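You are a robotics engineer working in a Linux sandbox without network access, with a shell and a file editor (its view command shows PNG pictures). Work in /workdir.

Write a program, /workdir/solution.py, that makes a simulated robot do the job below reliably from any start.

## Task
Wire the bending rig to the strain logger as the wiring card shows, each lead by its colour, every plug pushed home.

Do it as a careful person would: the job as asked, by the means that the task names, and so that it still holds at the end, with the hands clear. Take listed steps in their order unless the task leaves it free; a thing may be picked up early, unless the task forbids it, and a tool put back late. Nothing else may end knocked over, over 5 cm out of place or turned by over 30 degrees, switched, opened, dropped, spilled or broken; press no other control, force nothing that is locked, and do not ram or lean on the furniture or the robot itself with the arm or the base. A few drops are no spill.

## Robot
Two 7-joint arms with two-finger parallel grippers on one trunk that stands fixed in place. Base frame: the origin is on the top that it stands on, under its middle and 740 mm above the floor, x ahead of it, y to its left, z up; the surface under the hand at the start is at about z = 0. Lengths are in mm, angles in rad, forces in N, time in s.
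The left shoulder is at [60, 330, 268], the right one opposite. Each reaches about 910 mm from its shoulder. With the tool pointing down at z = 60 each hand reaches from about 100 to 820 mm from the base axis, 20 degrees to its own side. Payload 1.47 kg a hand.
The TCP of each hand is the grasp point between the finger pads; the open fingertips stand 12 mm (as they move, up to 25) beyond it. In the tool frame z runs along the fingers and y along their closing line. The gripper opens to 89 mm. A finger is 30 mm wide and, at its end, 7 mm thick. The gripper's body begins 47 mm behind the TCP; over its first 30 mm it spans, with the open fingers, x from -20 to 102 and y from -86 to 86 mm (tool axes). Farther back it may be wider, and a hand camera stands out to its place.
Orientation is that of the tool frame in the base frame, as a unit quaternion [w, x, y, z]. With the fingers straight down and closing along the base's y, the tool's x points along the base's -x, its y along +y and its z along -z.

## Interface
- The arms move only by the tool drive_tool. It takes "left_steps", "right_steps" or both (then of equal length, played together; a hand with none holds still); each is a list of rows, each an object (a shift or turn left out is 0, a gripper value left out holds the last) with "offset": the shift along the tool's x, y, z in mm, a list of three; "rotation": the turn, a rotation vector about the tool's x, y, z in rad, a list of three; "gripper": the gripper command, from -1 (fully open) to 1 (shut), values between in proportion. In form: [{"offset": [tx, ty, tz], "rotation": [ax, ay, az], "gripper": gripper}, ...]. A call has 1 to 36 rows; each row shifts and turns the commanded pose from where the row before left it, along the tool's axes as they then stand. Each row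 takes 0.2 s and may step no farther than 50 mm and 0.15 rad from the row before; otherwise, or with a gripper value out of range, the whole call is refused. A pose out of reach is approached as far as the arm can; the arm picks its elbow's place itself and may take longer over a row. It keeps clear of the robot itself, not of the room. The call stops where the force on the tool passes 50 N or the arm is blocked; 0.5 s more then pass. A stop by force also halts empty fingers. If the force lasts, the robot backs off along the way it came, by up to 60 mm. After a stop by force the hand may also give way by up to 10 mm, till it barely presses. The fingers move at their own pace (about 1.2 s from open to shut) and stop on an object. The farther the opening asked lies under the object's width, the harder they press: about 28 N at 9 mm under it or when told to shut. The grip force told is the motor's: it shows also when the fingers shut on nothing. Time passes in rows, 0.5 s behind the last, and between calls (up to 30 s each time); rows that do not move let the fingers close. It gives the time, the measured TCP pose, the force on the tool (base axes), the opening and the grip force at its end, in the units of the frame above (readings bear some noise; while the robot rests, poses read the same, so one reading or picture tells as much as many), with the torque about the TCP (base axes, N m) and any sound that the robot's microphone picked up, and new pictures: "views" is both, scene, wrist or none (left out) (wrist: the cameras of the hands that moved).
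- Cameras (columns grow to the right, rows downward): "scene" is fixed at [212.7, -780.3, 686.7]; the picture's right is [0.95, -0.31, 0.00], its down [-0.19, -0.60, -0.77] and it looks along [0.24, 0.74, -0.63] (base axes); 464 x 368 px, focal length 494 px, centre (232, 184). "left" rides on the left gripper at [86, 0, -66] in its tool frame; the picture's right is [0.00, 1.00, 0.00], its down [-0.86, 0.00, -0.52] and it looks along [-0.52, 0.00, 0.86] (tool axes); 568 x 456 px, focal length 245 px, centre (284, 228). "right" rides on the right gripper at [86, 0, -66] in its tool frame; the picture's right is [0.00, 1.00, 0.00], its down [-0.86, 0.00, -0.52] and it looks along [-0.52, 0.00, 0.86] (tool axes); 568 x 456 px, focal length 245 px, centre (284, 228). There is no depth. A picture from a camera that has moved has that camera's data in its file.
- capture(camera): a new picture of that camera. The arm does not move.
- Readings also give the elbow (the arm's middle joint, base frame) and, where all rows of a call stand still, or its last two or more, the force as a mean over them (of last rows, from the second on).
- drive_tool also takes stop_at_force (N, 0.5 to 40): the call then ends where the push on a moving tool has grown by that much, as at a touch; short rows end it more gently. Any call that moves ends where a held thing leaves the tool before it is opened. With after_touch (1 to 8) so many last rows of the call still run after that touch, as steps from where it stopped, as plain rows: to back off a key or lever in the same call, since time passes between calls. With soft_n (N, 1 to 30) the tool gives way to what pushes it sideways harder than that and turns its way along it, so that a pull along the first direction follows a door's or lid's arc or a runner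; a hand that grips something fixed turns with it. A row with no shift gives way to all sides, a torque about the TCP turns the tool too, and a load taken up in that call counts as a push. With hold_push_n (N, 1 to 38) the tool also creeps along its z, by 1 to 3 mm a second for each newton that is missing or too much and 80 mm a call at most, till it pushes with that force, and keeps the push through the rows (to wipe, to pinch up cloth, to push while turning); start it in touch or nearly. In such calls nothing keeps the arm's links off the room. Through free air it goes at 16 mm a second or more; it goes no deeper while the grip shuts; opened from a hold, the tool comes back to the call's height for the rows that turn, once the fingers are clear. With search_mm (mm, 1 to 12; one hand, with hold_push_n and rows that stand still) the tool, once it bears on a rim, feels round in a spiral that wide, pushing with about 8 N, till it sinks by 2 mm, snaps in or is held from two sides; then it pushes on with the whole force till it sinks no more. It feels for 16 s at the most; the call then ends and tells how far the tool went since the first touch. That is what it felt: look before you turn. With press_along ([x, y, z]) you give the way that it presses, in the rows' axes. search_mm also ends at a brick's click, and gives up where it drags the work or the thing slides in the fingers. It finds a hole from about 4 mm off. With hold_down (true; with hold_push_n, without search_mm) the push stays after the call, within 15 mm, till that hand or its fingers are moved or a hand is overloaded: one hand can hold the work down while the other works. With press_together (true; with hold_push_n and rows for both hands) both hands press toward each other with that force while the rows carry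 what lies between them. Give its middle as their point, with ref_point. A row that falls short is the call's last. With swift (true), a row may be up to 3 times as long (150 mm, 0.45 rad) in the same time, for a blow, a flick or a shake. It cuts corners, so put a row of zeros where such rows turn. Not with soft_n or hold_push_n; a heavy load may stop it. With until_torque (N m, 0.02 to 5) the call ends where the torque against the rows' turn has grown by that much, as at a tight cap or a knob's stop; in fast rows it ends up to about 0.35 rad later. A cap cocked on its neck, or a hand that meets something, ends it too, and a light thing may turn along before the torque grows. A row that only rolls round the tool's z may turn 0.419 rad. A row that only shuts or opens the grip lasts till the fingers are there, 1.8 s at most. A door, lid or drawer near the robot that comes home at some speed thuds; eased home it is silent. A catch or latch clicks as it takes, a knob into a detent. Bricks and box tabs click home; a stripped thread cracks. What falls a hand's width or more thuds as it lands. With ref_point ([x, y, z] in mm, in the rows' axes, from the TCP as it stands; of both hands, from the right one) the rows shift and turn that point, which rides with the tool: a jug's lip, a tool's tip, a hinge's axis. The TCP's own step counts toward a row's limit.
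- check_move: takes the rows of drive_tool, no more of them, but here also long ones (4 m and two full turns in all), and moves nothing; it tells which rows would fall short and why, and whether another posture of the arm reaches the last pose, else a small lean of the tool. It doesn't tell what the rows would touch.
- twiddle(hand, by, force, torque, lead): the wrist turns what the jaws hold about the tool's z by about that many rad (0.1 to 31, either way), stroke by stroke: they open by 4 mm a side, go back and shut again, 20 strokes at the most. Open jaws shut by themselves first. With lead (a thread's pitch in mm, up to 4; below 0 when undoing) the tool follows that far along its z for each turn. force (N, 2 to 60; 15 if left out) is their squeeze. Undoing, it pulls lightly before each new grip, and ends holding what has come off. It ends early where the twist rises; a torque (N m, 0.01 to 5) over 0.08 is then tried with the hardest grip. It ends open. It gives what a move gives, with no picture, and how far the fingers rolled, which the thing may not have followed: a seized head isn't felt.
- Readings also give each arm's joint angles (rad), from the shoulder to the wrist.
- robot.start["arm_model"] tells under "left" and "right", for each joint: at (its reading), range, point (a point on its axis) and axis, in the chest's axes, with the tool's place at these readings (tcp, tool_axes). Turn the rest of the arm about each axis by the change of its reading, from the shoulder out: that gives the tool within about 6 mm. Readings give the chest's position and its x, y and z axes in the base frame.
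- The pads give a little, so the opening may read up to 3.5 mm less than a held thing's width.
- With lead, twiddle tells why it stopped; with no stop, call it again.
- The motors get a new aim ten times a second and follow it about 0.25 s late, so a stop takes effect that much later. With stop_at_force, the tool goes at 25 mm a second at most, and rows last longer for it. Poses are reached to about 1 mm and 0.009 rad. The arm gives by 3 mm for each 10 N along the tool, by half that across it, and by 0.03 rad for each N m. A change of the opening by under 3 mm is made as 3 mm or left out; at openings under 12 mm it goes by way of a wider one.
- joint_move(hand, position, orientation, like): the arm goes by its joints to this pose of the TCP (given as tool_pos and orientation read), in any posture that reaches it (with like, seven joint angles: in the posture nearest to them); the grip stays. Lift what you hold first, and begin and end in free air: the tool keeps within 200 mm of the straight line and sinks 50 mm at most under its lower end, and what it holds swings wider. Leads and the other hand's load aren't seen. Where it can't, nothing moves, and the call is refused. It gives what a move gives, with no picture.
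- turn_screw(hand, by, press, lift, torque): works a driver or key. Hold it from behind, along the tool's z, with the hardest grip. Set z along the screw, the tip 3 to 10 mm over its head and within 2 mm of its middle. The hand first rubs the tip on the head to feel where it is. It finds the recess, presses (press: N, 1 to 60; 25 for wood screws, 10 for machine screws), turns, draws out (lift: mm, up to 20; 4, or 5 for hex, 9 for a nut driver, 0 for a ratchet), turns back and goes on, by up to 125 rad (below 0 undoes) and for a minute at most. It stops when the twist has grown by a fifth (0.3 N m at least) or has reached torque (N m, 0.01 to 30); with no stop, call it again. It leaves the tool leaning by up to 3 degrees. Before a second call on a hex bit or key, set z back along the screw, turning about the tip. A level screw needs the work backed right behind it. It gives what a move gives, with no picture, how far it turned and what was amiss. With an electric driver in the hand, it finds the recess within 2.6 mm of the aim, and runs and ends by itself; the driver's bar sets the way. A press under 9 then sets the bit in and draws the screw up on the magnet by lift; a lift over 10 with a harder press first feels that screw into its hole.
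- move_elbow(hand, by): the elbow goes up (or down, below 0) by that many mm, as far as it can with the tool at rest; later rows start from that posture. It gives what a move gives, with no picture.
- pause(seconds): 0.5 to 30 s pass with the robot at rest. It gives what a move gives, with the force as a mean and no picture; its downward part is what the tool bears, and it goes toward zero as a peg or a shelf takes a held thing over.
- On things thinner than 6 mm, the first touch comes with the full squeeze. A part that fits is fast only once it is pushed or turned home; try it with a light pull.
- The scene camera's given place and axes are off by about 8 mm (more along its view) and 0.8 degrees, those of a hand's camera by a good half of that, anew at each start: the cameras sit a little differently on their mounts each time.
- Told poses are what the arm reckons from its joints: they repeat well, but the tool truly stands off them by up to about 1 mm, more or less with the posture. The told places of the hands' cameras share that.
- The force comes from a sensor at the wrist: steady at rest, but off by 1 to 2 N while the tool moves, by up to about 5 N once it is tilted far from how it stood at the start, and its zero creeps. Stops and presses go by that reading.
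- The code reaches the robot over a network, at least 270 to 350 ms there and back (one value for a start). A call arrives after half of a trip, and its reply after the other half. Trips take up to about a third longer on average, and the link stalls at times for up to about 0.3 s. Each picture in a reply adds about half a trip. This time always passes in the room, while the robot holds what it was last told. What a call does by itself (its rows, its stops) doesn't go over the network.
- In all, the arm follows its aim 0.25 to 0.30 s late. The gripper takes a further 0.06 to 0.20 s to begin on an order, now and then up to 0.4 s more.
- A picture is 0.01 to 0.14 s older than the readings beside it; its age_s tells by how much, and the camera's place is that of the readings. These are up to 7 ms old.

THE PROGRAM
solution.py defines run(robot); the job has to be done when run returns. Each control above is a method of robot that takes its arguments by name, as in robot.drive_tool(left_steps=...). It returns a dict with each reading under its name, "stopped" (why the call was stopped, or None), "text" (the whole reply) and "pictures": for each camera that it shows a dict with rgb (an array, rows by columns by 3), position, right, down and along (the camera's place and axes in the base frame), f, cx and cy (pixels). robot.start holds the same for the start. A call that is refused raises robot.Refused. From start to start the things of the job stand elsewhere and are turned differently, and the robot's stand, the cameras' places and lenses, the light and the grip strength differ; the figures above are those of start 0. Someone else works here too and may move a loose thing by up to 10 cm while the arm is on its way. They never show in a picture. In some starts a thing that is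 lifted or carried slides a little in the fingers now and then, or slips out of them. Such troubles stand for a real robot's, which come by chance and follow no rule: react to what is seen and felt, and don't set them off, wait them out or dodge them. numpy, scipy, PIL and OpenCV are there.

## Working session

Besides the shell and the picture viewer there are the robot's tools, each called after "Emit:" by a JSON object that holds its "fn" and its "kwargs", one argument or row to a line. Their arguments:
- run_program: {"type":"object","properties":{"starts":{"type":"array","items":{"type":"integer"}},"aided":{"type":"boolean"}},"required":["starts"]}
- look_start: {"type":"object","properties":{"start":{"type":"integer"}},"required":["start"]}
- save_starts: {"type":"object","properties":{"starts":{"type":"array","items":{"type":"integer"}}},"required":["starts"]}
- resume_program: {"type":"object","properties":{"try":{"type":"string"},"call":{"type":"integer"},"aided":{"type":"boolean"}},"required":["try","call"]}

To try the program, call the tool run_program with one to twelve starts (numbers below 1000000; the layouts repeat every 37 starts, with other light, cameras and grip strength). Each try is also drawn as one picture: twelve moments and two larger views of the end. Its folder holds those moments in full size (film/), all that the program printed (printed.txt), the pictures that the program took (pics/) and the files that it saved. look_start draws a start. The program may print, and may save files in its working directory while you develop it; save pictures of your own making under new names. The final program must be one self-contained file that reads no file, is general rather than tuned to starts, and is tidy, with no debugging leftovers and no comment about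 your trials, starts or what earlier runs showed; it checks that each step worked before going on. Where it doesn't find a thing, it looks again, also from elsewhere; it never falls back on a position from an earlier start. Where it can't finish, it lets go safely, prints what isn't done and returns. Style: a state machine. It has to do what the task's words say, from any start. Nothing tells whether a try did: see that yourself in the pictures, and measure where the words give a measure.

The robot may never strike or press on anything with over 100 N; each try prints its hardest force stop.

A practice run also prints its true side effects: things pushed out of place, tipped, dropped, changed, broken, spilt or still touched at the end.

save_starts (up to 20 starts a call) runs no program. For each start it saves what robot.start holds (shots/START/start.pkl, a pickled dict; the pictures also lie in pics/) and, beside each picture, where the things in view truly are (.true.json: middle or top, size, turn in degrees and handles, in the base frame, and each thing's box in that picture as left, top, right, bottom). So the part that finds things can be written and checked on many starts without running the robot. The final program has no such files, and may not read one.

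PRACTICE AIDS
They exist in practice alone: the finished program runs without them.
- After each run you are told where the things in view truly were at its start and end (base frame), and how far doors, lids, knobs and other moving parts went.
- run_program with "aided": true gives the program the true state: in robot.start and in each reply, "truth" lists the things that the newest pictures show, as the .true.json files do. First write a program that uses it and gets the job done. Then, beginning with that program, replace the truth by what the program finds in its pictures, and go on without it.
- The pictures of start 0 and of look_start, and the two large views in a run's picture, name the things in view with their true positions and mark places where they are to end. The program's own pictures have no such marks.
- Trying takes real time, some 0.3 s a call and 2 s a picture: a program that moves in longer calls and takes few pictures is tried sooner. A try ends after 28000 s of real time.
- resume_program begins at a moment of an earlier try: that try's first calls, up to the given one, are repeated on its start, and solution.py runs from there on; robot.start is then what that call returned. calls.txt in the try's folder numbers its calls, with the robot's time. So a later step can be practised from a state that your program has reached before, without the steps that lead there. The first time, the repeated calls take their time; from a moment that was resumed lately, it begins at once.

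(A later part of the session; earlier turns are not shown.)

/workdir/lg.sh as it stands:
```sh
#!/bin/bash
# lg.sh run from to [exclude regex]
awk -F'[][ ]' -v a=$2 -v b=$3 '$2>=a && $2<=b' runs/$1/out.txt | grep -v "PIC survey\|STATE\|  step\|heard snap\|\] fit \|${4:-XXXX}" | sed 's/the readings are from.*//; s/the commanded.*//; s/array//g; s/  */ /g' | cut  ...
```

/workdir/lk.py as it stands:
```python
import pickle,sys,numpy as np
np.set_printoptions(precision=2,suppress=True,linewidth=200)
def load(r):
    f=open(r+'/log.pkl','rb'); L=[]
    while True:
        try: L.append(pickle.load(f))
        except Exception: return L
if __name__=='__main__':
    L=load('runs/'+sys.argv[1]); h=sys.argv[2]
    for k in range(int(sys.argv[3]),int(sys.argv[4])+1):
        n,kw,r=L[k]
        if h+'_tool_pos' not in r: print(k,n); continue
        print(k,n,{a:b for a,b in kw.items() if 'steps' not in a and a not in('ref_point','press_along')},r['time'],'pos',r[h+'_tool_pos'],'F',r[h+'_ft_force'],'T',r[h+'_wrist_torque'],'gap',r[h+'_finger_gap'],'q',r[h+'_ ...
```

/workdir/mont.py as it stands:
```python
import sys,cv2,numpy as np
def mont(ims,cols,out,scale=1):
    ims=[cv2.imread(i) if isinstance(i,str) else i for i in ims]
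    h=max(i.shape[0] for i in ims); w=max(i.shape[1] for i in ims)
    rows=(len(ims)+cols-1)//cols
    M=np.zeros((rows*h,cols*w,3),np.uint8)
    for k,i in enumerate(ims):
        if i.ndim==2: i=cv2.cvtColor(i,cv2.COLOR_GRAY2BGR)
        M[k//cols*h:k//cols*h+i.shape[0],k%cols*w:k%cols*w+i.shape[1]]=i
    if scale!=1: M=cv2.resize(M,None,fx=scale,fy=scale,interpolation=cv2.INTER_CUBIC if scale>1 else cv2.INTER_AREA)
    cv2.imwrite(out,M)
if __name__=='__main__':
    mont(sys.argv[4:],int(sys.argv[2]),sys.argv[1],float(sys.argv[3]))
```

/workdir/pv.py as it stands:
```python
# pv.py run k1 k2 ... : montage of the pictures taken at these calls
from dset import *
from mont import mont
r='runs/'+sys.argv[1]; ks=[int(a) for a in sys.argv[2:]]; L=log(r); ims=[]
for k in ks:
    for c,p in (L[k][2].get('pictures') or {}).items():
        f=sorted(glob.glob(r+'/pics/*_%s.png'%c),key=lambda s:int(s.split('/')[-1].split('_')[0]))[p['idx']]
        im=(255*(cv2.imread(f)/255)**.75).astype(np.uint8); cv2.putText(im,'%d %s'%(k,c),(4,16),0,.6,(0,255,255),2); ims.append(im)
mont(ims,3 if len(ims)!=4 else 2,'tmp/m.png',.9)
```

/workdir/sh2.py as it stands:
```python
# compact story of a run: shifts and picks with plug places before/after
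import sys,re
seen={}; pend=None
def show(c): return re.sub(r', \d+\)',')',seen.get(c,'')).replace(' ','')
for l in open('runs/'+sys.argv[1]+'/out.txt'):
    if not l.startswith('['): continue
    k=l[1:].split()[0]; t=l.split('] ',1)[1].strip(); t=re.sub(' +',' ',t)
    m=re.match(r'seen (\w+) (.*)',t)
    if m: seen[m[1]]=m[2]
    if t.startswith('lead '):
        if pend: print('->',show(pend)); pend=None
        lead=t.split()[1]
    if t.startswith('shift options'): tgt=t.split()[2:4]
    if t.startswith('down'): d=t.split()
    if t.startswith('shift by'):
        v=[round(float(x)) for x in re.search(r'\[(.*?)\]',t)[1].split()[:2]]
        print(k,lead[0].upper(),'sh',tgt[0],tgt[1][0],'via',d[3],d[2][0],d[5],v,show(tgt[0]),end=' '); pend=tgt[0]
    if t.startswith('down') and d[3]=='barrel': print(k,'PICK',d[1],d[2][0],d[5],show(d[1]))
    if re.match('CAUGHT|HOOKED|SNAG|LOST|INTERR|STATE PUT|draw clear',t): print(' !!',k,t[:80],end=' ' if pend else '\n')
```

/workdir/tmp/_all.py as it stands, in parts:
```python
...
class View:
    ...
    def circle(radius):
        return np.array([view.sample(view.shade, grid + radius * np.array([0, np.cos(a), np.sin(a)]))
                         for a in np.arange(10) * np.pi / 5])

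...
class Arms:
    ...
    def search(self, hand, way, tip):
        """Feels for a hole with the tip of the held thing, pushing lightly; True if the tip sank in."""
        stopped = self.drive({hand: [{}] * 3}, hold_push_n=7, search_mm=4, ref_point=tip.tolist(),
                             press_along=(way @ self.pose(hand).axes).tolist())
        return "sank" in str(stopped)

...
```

View /workdir/tmp/m.png

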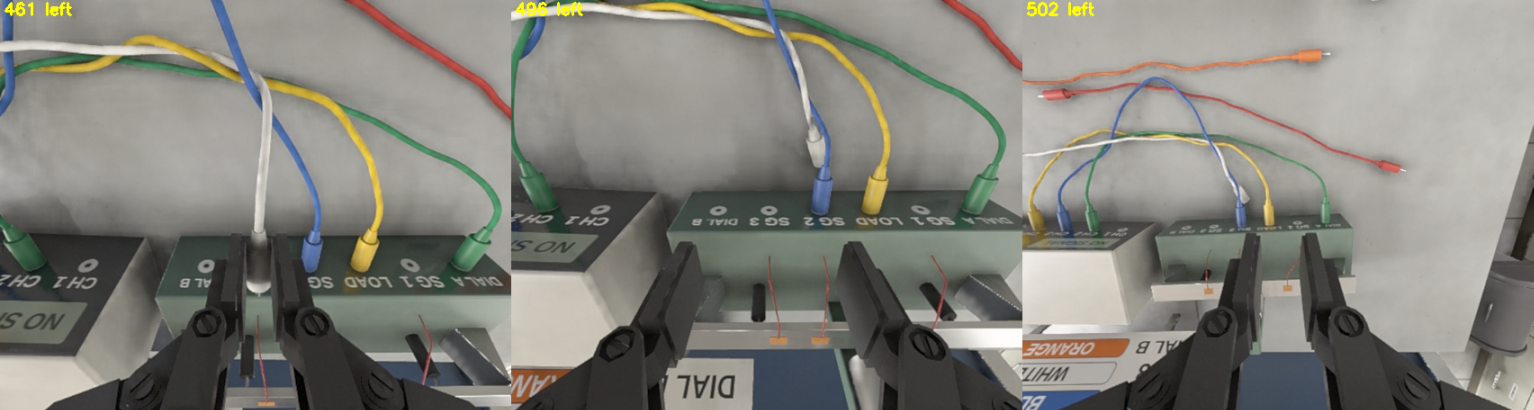

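```bash
cd /workdir && cat > t_prof.py <<'E'
import glob,re,sys,numpy as np,cv2
im=np.full((520,1100,3),255,np.uint8); P=lambda g,f:(int(60+(14-g)*60),int(490-f*13))
for g in range(-2,15): cv2.line(im,P(g,0),P(g,36),(225,)*3); cv2.putText(im,str(g),P(g+.1,-1.5),0,.45,(0,0,0))
for f in range(0,36,5): cv2.line(im,P(14,f),P(-3,f),(225,)*3); cv2.putText(im,str(f),P(14.7,f),0,.45,(0,0,0))
for f in sorted(sum([glob.glob('runs/%s_*/out.txt'%a) for a in sys.argv[1:]],[])):
    cur=None
    for l in open(f):
        if '] feel' in l: g0=float(re.search(r'feel \[\s*(\S+)',l)[1]); cur=[(g0,0)]; lat=[]
        if '] search' in l: cur=None
        m=re.search(r'step (\S+) \[(.*)\]',l)
        if m and cur: F=np.array(m[2].split(),float); cur.append((g0-float(m[1]),-F[0])); lat.append(np.hypot(*F[1:]))
        if 'INSERTED' in l and cur:
            ok='True' in l; cv2.polylines(im,[np.array([P(*p) for p in cur])],False,((0,150,0) if 'left' in l else (200,120,0)) if ok else (0,0,255),1,cv2.LINE_AA); cv2.circle(im,P(*cur[-1]),3,(0,0,0) if ok else (0,0,255),-1)
            if not ok: print(f[9:-8],l.split()[0],l.split()[3:5],g0,'end %.1f F %.0f n %d lat %.0f'%(*cur[-1],len(cur)-1,max(lat)),end=' ')
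            cur=None; want=not ok
        if 'PIC press' in l: print('| seen',l.split()[-1])
cv2.imwrite('tmp/m.png',im)
E
python3 t_prof.py 027; python3 lk.py 027_start23 right 248 252 | cut -c1-200; python3 sh2.py 027_start13 | cut -c1-130
```

```text
| seen 3.0
start13 [812 ['orange', 'left'] 9.2 end 2.5 F 25 n 8 lat 2 | seen 2.75
| seen 1.0
| seen 3.0
| seen 3.25
start18 [161 ['white', 'right'] 8.7 end -1.0 F 19 n 8 lat 3 | seen 0.75
start18 [261 ['yellow', 'left'] 8.9 end 2.3 F 24 n 8 lat 3 | seen 3.25
| seen 3.25
start18 [509 ['red', 'right'] 7.4 end -0.5 F 16 n 7 lat 3 | seen 2.25
start18 [586 ['orange', 'right'] 8.4 end -1.5 F 18 n 8 lat 5 | seen 3.0
| seen 3.0
| seen 0.5
start19 [380 ['yellow', 'right'] 9.0 end 2.7 F 22 n 8 lat 3 | seen 3.25
| seen None
| seen 4.25
| seen 3.75
| seen 3.0
| seen 2.25
| seen 3.0
248 drive_tool {} 462.1 pos [371.6, -142.4, 61.6] F [-0.2, 0.5, 0.0] T [-0.05, -0.02, -0.02] gap 13.9 q  
249 drive_tool {'stop_at_force': 6} 464.6 pos [378.5, -142.3, 60.0] F [0.2, 0.3, -1.0] T [-0.05, 0.0, -0.01] gap 13.9 q  stopped in row 9 (right hand): the force on the tool changed by as much as was 
250 drive_tool {'hold_push_n': 7, 'search_mm': 4} 470.4 pos [386.9, -144.3, 57.7] F [0.8, 1.0, -5.2] T [0.01, 0.11, 0.04] gap 13.6 q  stopped in row 3 (right hand): the force on the tool passed its li
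251 drive_tool {} 471.7 pos [386.7, -144.1, 57.8] F [-5.8, -5.6, 6.6] T [-0.14, -0.07, -0.16] gap 13.6 q  
252 drive_tool {} 473.0 pos [386.7, -144.7, 57.9] F [0.7, 4.3, -3.7] T [0.02, 0.08, 0.1] gap 13.6 q  
67 Y sh yellow l via ends l 1.0 [-52, -38] [(301,110,94),(339,-416,-87)] -> [(250,72,97),(340,-435,-87)]
90 Y sh yellow r via ends r 1.01 [-53, -11] [(250,72,97),(340,-435,-87)] -> [(250,72,96),(288,-447,-89)]
115 Y sh yellow l via ends l 2.57 [-43, 9] [(250,72,96),(288,-447,-89)] -> [(209,83,98),(287,-435,-90)]
140 Y sh yellow l via ends l 1.74 [-12, 21] [(209,83,98),(287,-435,-90)] -> [(199,101,100),(288,-415,-87)]
166 Y sh green l via ends l 1.3 [-10, 32] [(242,126,88),(233,-399,-91)] -> [(232,159,88),(234,-367,-91)]
187 PICK yellow l 1.6 [(198,100,99),(287,-416,-88)]
193 PICK yellow r 0.0 [(198,100,99),(287,-416,-88)]
247 B sh blue r via ends r 1.37 [16, -149] [(223,215,87),(216,-310,-91)] -> [(212,68,92),(230,-456,-89)]
277 B sh blue l via ends l 5.35 [-44, 0] [(212,68,92),(230,-456,-89)]  !! 279 CAUGHT [183.8 66.3 90.9] [ 1.4 1.1 -0.4] -> [(197,67
308 B sh blue l via ends l 4.99 [-84, 0] [(197,67,98),(231,-458,-87)]  !! 310 CAUGHT [178.1 67.7 49.5] [2.5 1.8 0.4] -> [(200,64,9
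332 B sh blue l via ends l 8.72 [-64, 0] [(200,64,97),(232,-461,-88)]  !! 334 CAUGHT [173.8 63.9 90.4] [ 2.4 1.4 -0.6] -> [(192,62
356 B sh blue l via ends l 10.77 [-74, 0] [(192,62,99),(232,-461,-87)]  !! 358 CAUGHT [183.6 64.9 88.6] [ 3.6 1.8 -0.8] -> [(189,6
379 B sh blue l via ends l 12.91 [-74, 0] [(189,62,99),(234,-461,-86)]  !! 381 CAUGHT [180.2 62.9 49.2] [3.8 2.1 0.7] -> [(194,61,
402 W sh white l via ends l 1.0 [-43, -9] [(284,240,87),(262,-284,-93)] -> [(241,232,90),(261,-290,-93)]
420 PICK white l 0.09 [(241,232,90),(261,-290,-93)]
426 PICK white r 0.1 [(241,232,90),(261,-290,-93)]
476 G sh green r via ends r 1.85 [24, -5] [(232,131,94),(239,-393,-83)] -> [(232,125,90),(263,-398,-83)]
506 G sh green l via cord l 2.1 [-29, 33] [(232,125,90),(263,-398,-83)] -> [(214,147,27),(249,-351,-83)]
528 G sh green r via cord r 2.68 [44, -32] [(214,147,27),(249,-351,-83)] -> [(211,111,37),(258,-380,-99)]
563 G sh green l via ends r 3.04 [-2, 24] [(211,111,37),(258,-380,-99)] -> [(212,135,32),(254,-362,-81)]
620 G sh blue l via cord l 9.44 [-94, 0] [(177,59,99),(233,-463,-85)] -> [(137,55,67),(205,-450,-75)]
638 PICK green l 0.0 [(212,135,31),(254,-363,-81)]
644 PICK green r 0.0 [(212,135,31),(254,-363,-81)]
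709 O sh orange r via ends l 1.36 [-22, -209] [(170,155,82),(154,-368,-89)] -> [(146,-50,56),(148,-484,-122)]
744 O sh orange l via ends l 2.87 [7, 23] [(146,-51,56),(149,-483,-122)] -> [(155,-28,58),(149,-488,-127)]
792 PICK orange l 0.46 [(156,-28,57),(149,-487,-127)]
848 O sh orange r via ends r 2.52 [82, -18] [(154,-425,-86)] -> [(235,-443,-80)]
1165 O sh red r via ends r 4.19 [-57, 99] [(226,287,75),(172,-232,-112)] -> [(231,345,46),(107,-127,-130)]
1217 B sh blue r via ends l 1.0 [40, -124] [(116,146,89),(185,-372,-77)] -> [(162,45,42),(189,-383,-76)]
```

View /workdir/tmp/m.png

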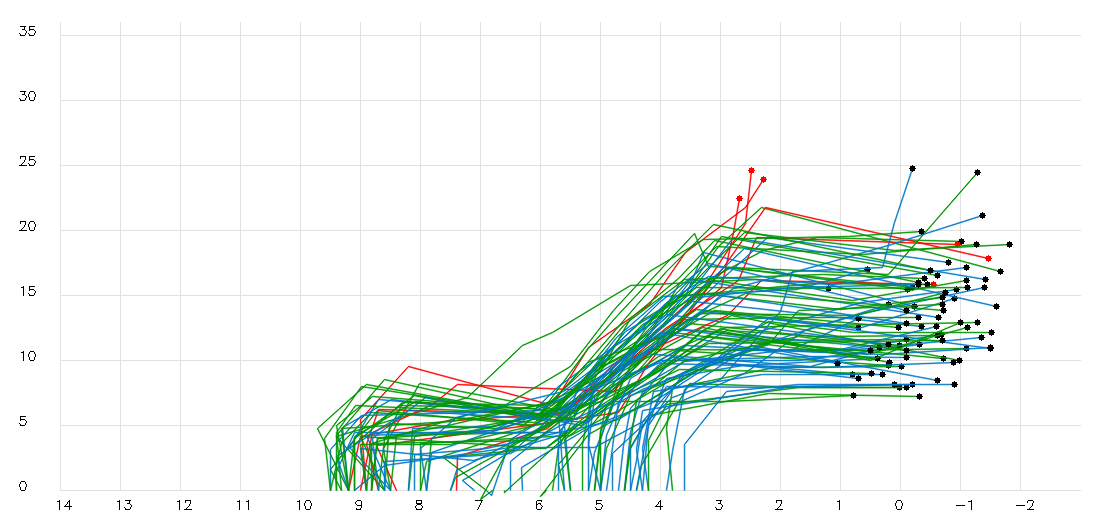

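```bash
cd /workdir && W=150 ./lg.sh 027_start13 236 242 'seen [^b]'; W=150 ./lg.sh 027_start13 698 704 'seen [^o]'; W=150 ./lg.sh 027_start13 855 910 'seen [^ob]\|elbow\|lead' | head -34; grep -c "PIC survey" runs/027_start13/out.txt; awk -F'[][ ]' '$2>=855 && $2<=880' runs/027_start13/out.txt | grep "PIC" | cut -c1-40 | tr '\n' ' '; awk -F'[][ ]' '$2>=255 && $2<=305' runs/027_start13/out.txt | grep "PIC close" | cut -c1-40
```

```text
[237 452] seen blue [(223, 215, 87, 83), (216, -310, -91, 83)]
[237 452] lead blue bwogr
[237 452] choose blue right None 142.83
[240 452] shift options blue right [('ends', 'r', 'r', 1.6, 70.3), ('cord', 'r', 'r', 4.6, 60.0), ('ends', 'l', 'l', 4.4, 48.2)]
[242 460] PIC close blue right [(([ 0.5, -0.7]), -1, 84)]
[699 1389] elbow right [-86.0, -536.2, 425.0]
[700 1392] elbow right [-101.1, -356.1, 517.0]
[701 1392] seen orange [(170, 155, 82, 82), (154, -368, -89, 81)]
[701 1392] lead orange obr
[701 1392] choose orange right None 203.7
[702 1392] shift options orange right [('ends', 'l', 'l', 1.7, 100.6)]
[704 1398] PIC close orange left [(([0.4, 0.9]), 0, 85)]
[860 1699] seen blue [(122, 43, 95, 78), (200, -466, -103, 81)]
[860 1699] seen orange [(235, -443, -80, 87)]
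[860 1699] choose red right None 195.05
[863 1699] shift options red right [('cord', 'r', 'r', 13.0, 75.8)]
[866 1711] down red right cord cost 13.02 touched True off [-0. 0.2 7.5] [-1.1 0.1 1.2]
[875 1730] seen blue [(122, 43, 94, 75), (200, -466, -103, 81)]
[875 1730] seen orange [(235, -443, -80, 86)]
[875 1730] choose red right None 195.16
[878 1730] shift options red right [('cord', 'r', 'r', 16.9, 75.6)]
[881 1742] down red right cord cost 16.89 touched True off [-0.1 0.3 7.4] [-1. 0. 1.1]
[890 1761] seen blue [(122, 43, 93, 74), (200, -467, -103, 80)]
[890 1761] seen orange [(235, -443, -80, 87)]
[890 1761] choose red right None 194.61
[893 1761] shift options red right [('cord', 'r', 'r', 17.5, 69.3)]
[896 1773] down red right cord cost 17.47 touched True off [-0.1 0.5 7.1] [-1.5 0.5 1.4]
[905 1792] seen blue [(122, 43, 94, 75), (200, -467, -103, 82)]
[905 1792] seen orange [(235, -443, -78, 87)]
[905 1792] choose red right None 194.79
[908 1792] shift options red right [('cord', 'r', 'r', 7.5, 38.0)]
266
[856 1694] PIC survey [857 1694] PIC survey [859 1699] PIC survey [860 1699] PIC survey [871 1725] PIC survey [872 1725] PIC survey [874 1730] PIC survey [875 1730] PIC survey [272 524] PIC close blue left [(array([ 
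[303 589] PIC close blue left [(array([ 
```

```bash
cd /workdir && python3 pv.py 027_start13 272 303 856 857 859 860
```

```text
(no output)
```

View /workdir/tmp/m.png

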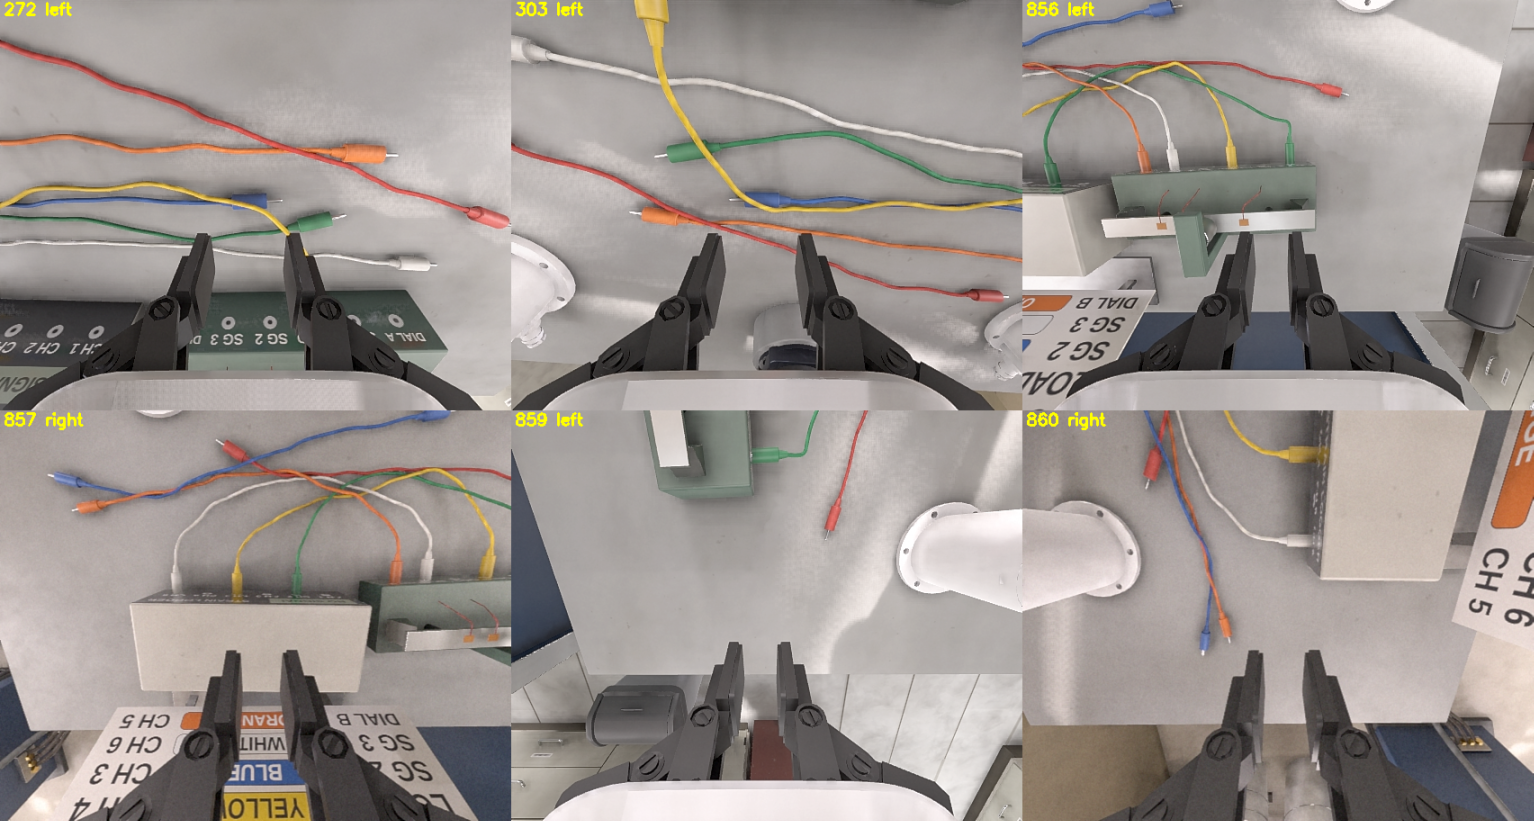

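```bash
cd /workdir
python3 - <<'E'
import glob,re,numpy as np
R=[]
for f in sorted(glob.glob('runs/02[067]_*/out.txt')):
    for l in open(f):
        m=re.search(r'PIC held (\w+) (\w+).*hold \[(.*?)\] seen \[(.*?)\] (\S+) (\S+) gap \S+ TRUE \[(.*?)\] (\S+)',l)
        if m:
            h,s,t=(np.array(m[i].split(),float) for i in (3,4,7))
            if np.linalg.norm(t-s)<20: R.append((f[5:-8]+l.split()[0],m[1],*(h-t),*(s-t),float(m[5]),94-float(m[8]),float(m[6])))
A=np.array([r[2:] for r in R]); np.set_printoptions(precision=2,suppress=True)
print(len(R),'nominal-true',A[:,:3].mean(0),A[:,:3].std(0),'seen-true',A[:,3:6].mean(0),A[:,3:6].std(0))
for r in R:
    if abs(r[8]-4)>3 or abs(r[9]-4)>3 or abs(r[2])>3: print(r[0],r[1],np.array(r[2:]))
E
```

```text
302 nominal-true [-0.19  0.   -0.04] [0.89 0.44 0.48] seen-true [0.03 0.04 0.2 ] [0.65 0.56 0.49]
020_start10[275 white [-4.1  -0.2   0.2  -3.6  -0.2   3.2   2.45  4.    0.47]
020_start11[215 white [-3.7  -0.1   0.1  -3.3  -0.6   2.8   3.88  4.    0.47]
020_start14[263 white [-4.1   0.2   0.4  -0.6   0.1   0.9   3.92  4.    0.52]
020_start14[269 white [-3.8   0.    1.    0.   -0.8   0.6   4.15  4.    0.53]
020_start3[261 white [-4.5   0.2   0.2  -3.6  -0.4   1.2  -1.23  4.    0.48]
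020_start3[274 white [-3.1  -0.1   0.2  -1.7  -0.4   1.7   1.43  4.    0.55]
020_start6[208 white [-1.   -0.7   1.3  -1.   -0.3   0.4   9.55 10.    0.55]
020_start7[300 blue [-0.2   0.   -0.6   2.4   0.4  -0.1  -7.75  4.    0.54]
026_start12[290 green [-0.3  -0.6   0.2  -0.3  -0.8  -0.1   0.8   4.    0.47]
026_start15[262 white [-3.8  -0.9   0.   -1.5  -0.1   1.    3.32  4.    0.48]
026_start15[434 red [ 0.2  -0.3   0.3   0.1  -0.5  -0.1   0.59 -1.    0.46]
026_start3[315 white [-4.4   0.1  -0.2  -1.4  -0.2   1.2   1.95  4.    0.46]
026_start5[727 blue [ 0.8  -0.    1.2   0.3   0.1   0.3  -0.2  -1.    0.56]
027_start17[180 white [-3.2  -0.1   1.    0.8   0.4   0.7   2.02  1.    0.53]
027_start18[165 white [-0.3   0.8   1.1  -0.2   0.8   0.1   9.38  9.    0.53]
027_start20[251 white [-0.6   0.4   1.9  -0.6   0.2   1.1  -0.52 -1.    0.53]
027_start22[461 white [ 1.1   0.3  -0.5   1.2   0.1   0.3  -5.76  4.    0.51]
```

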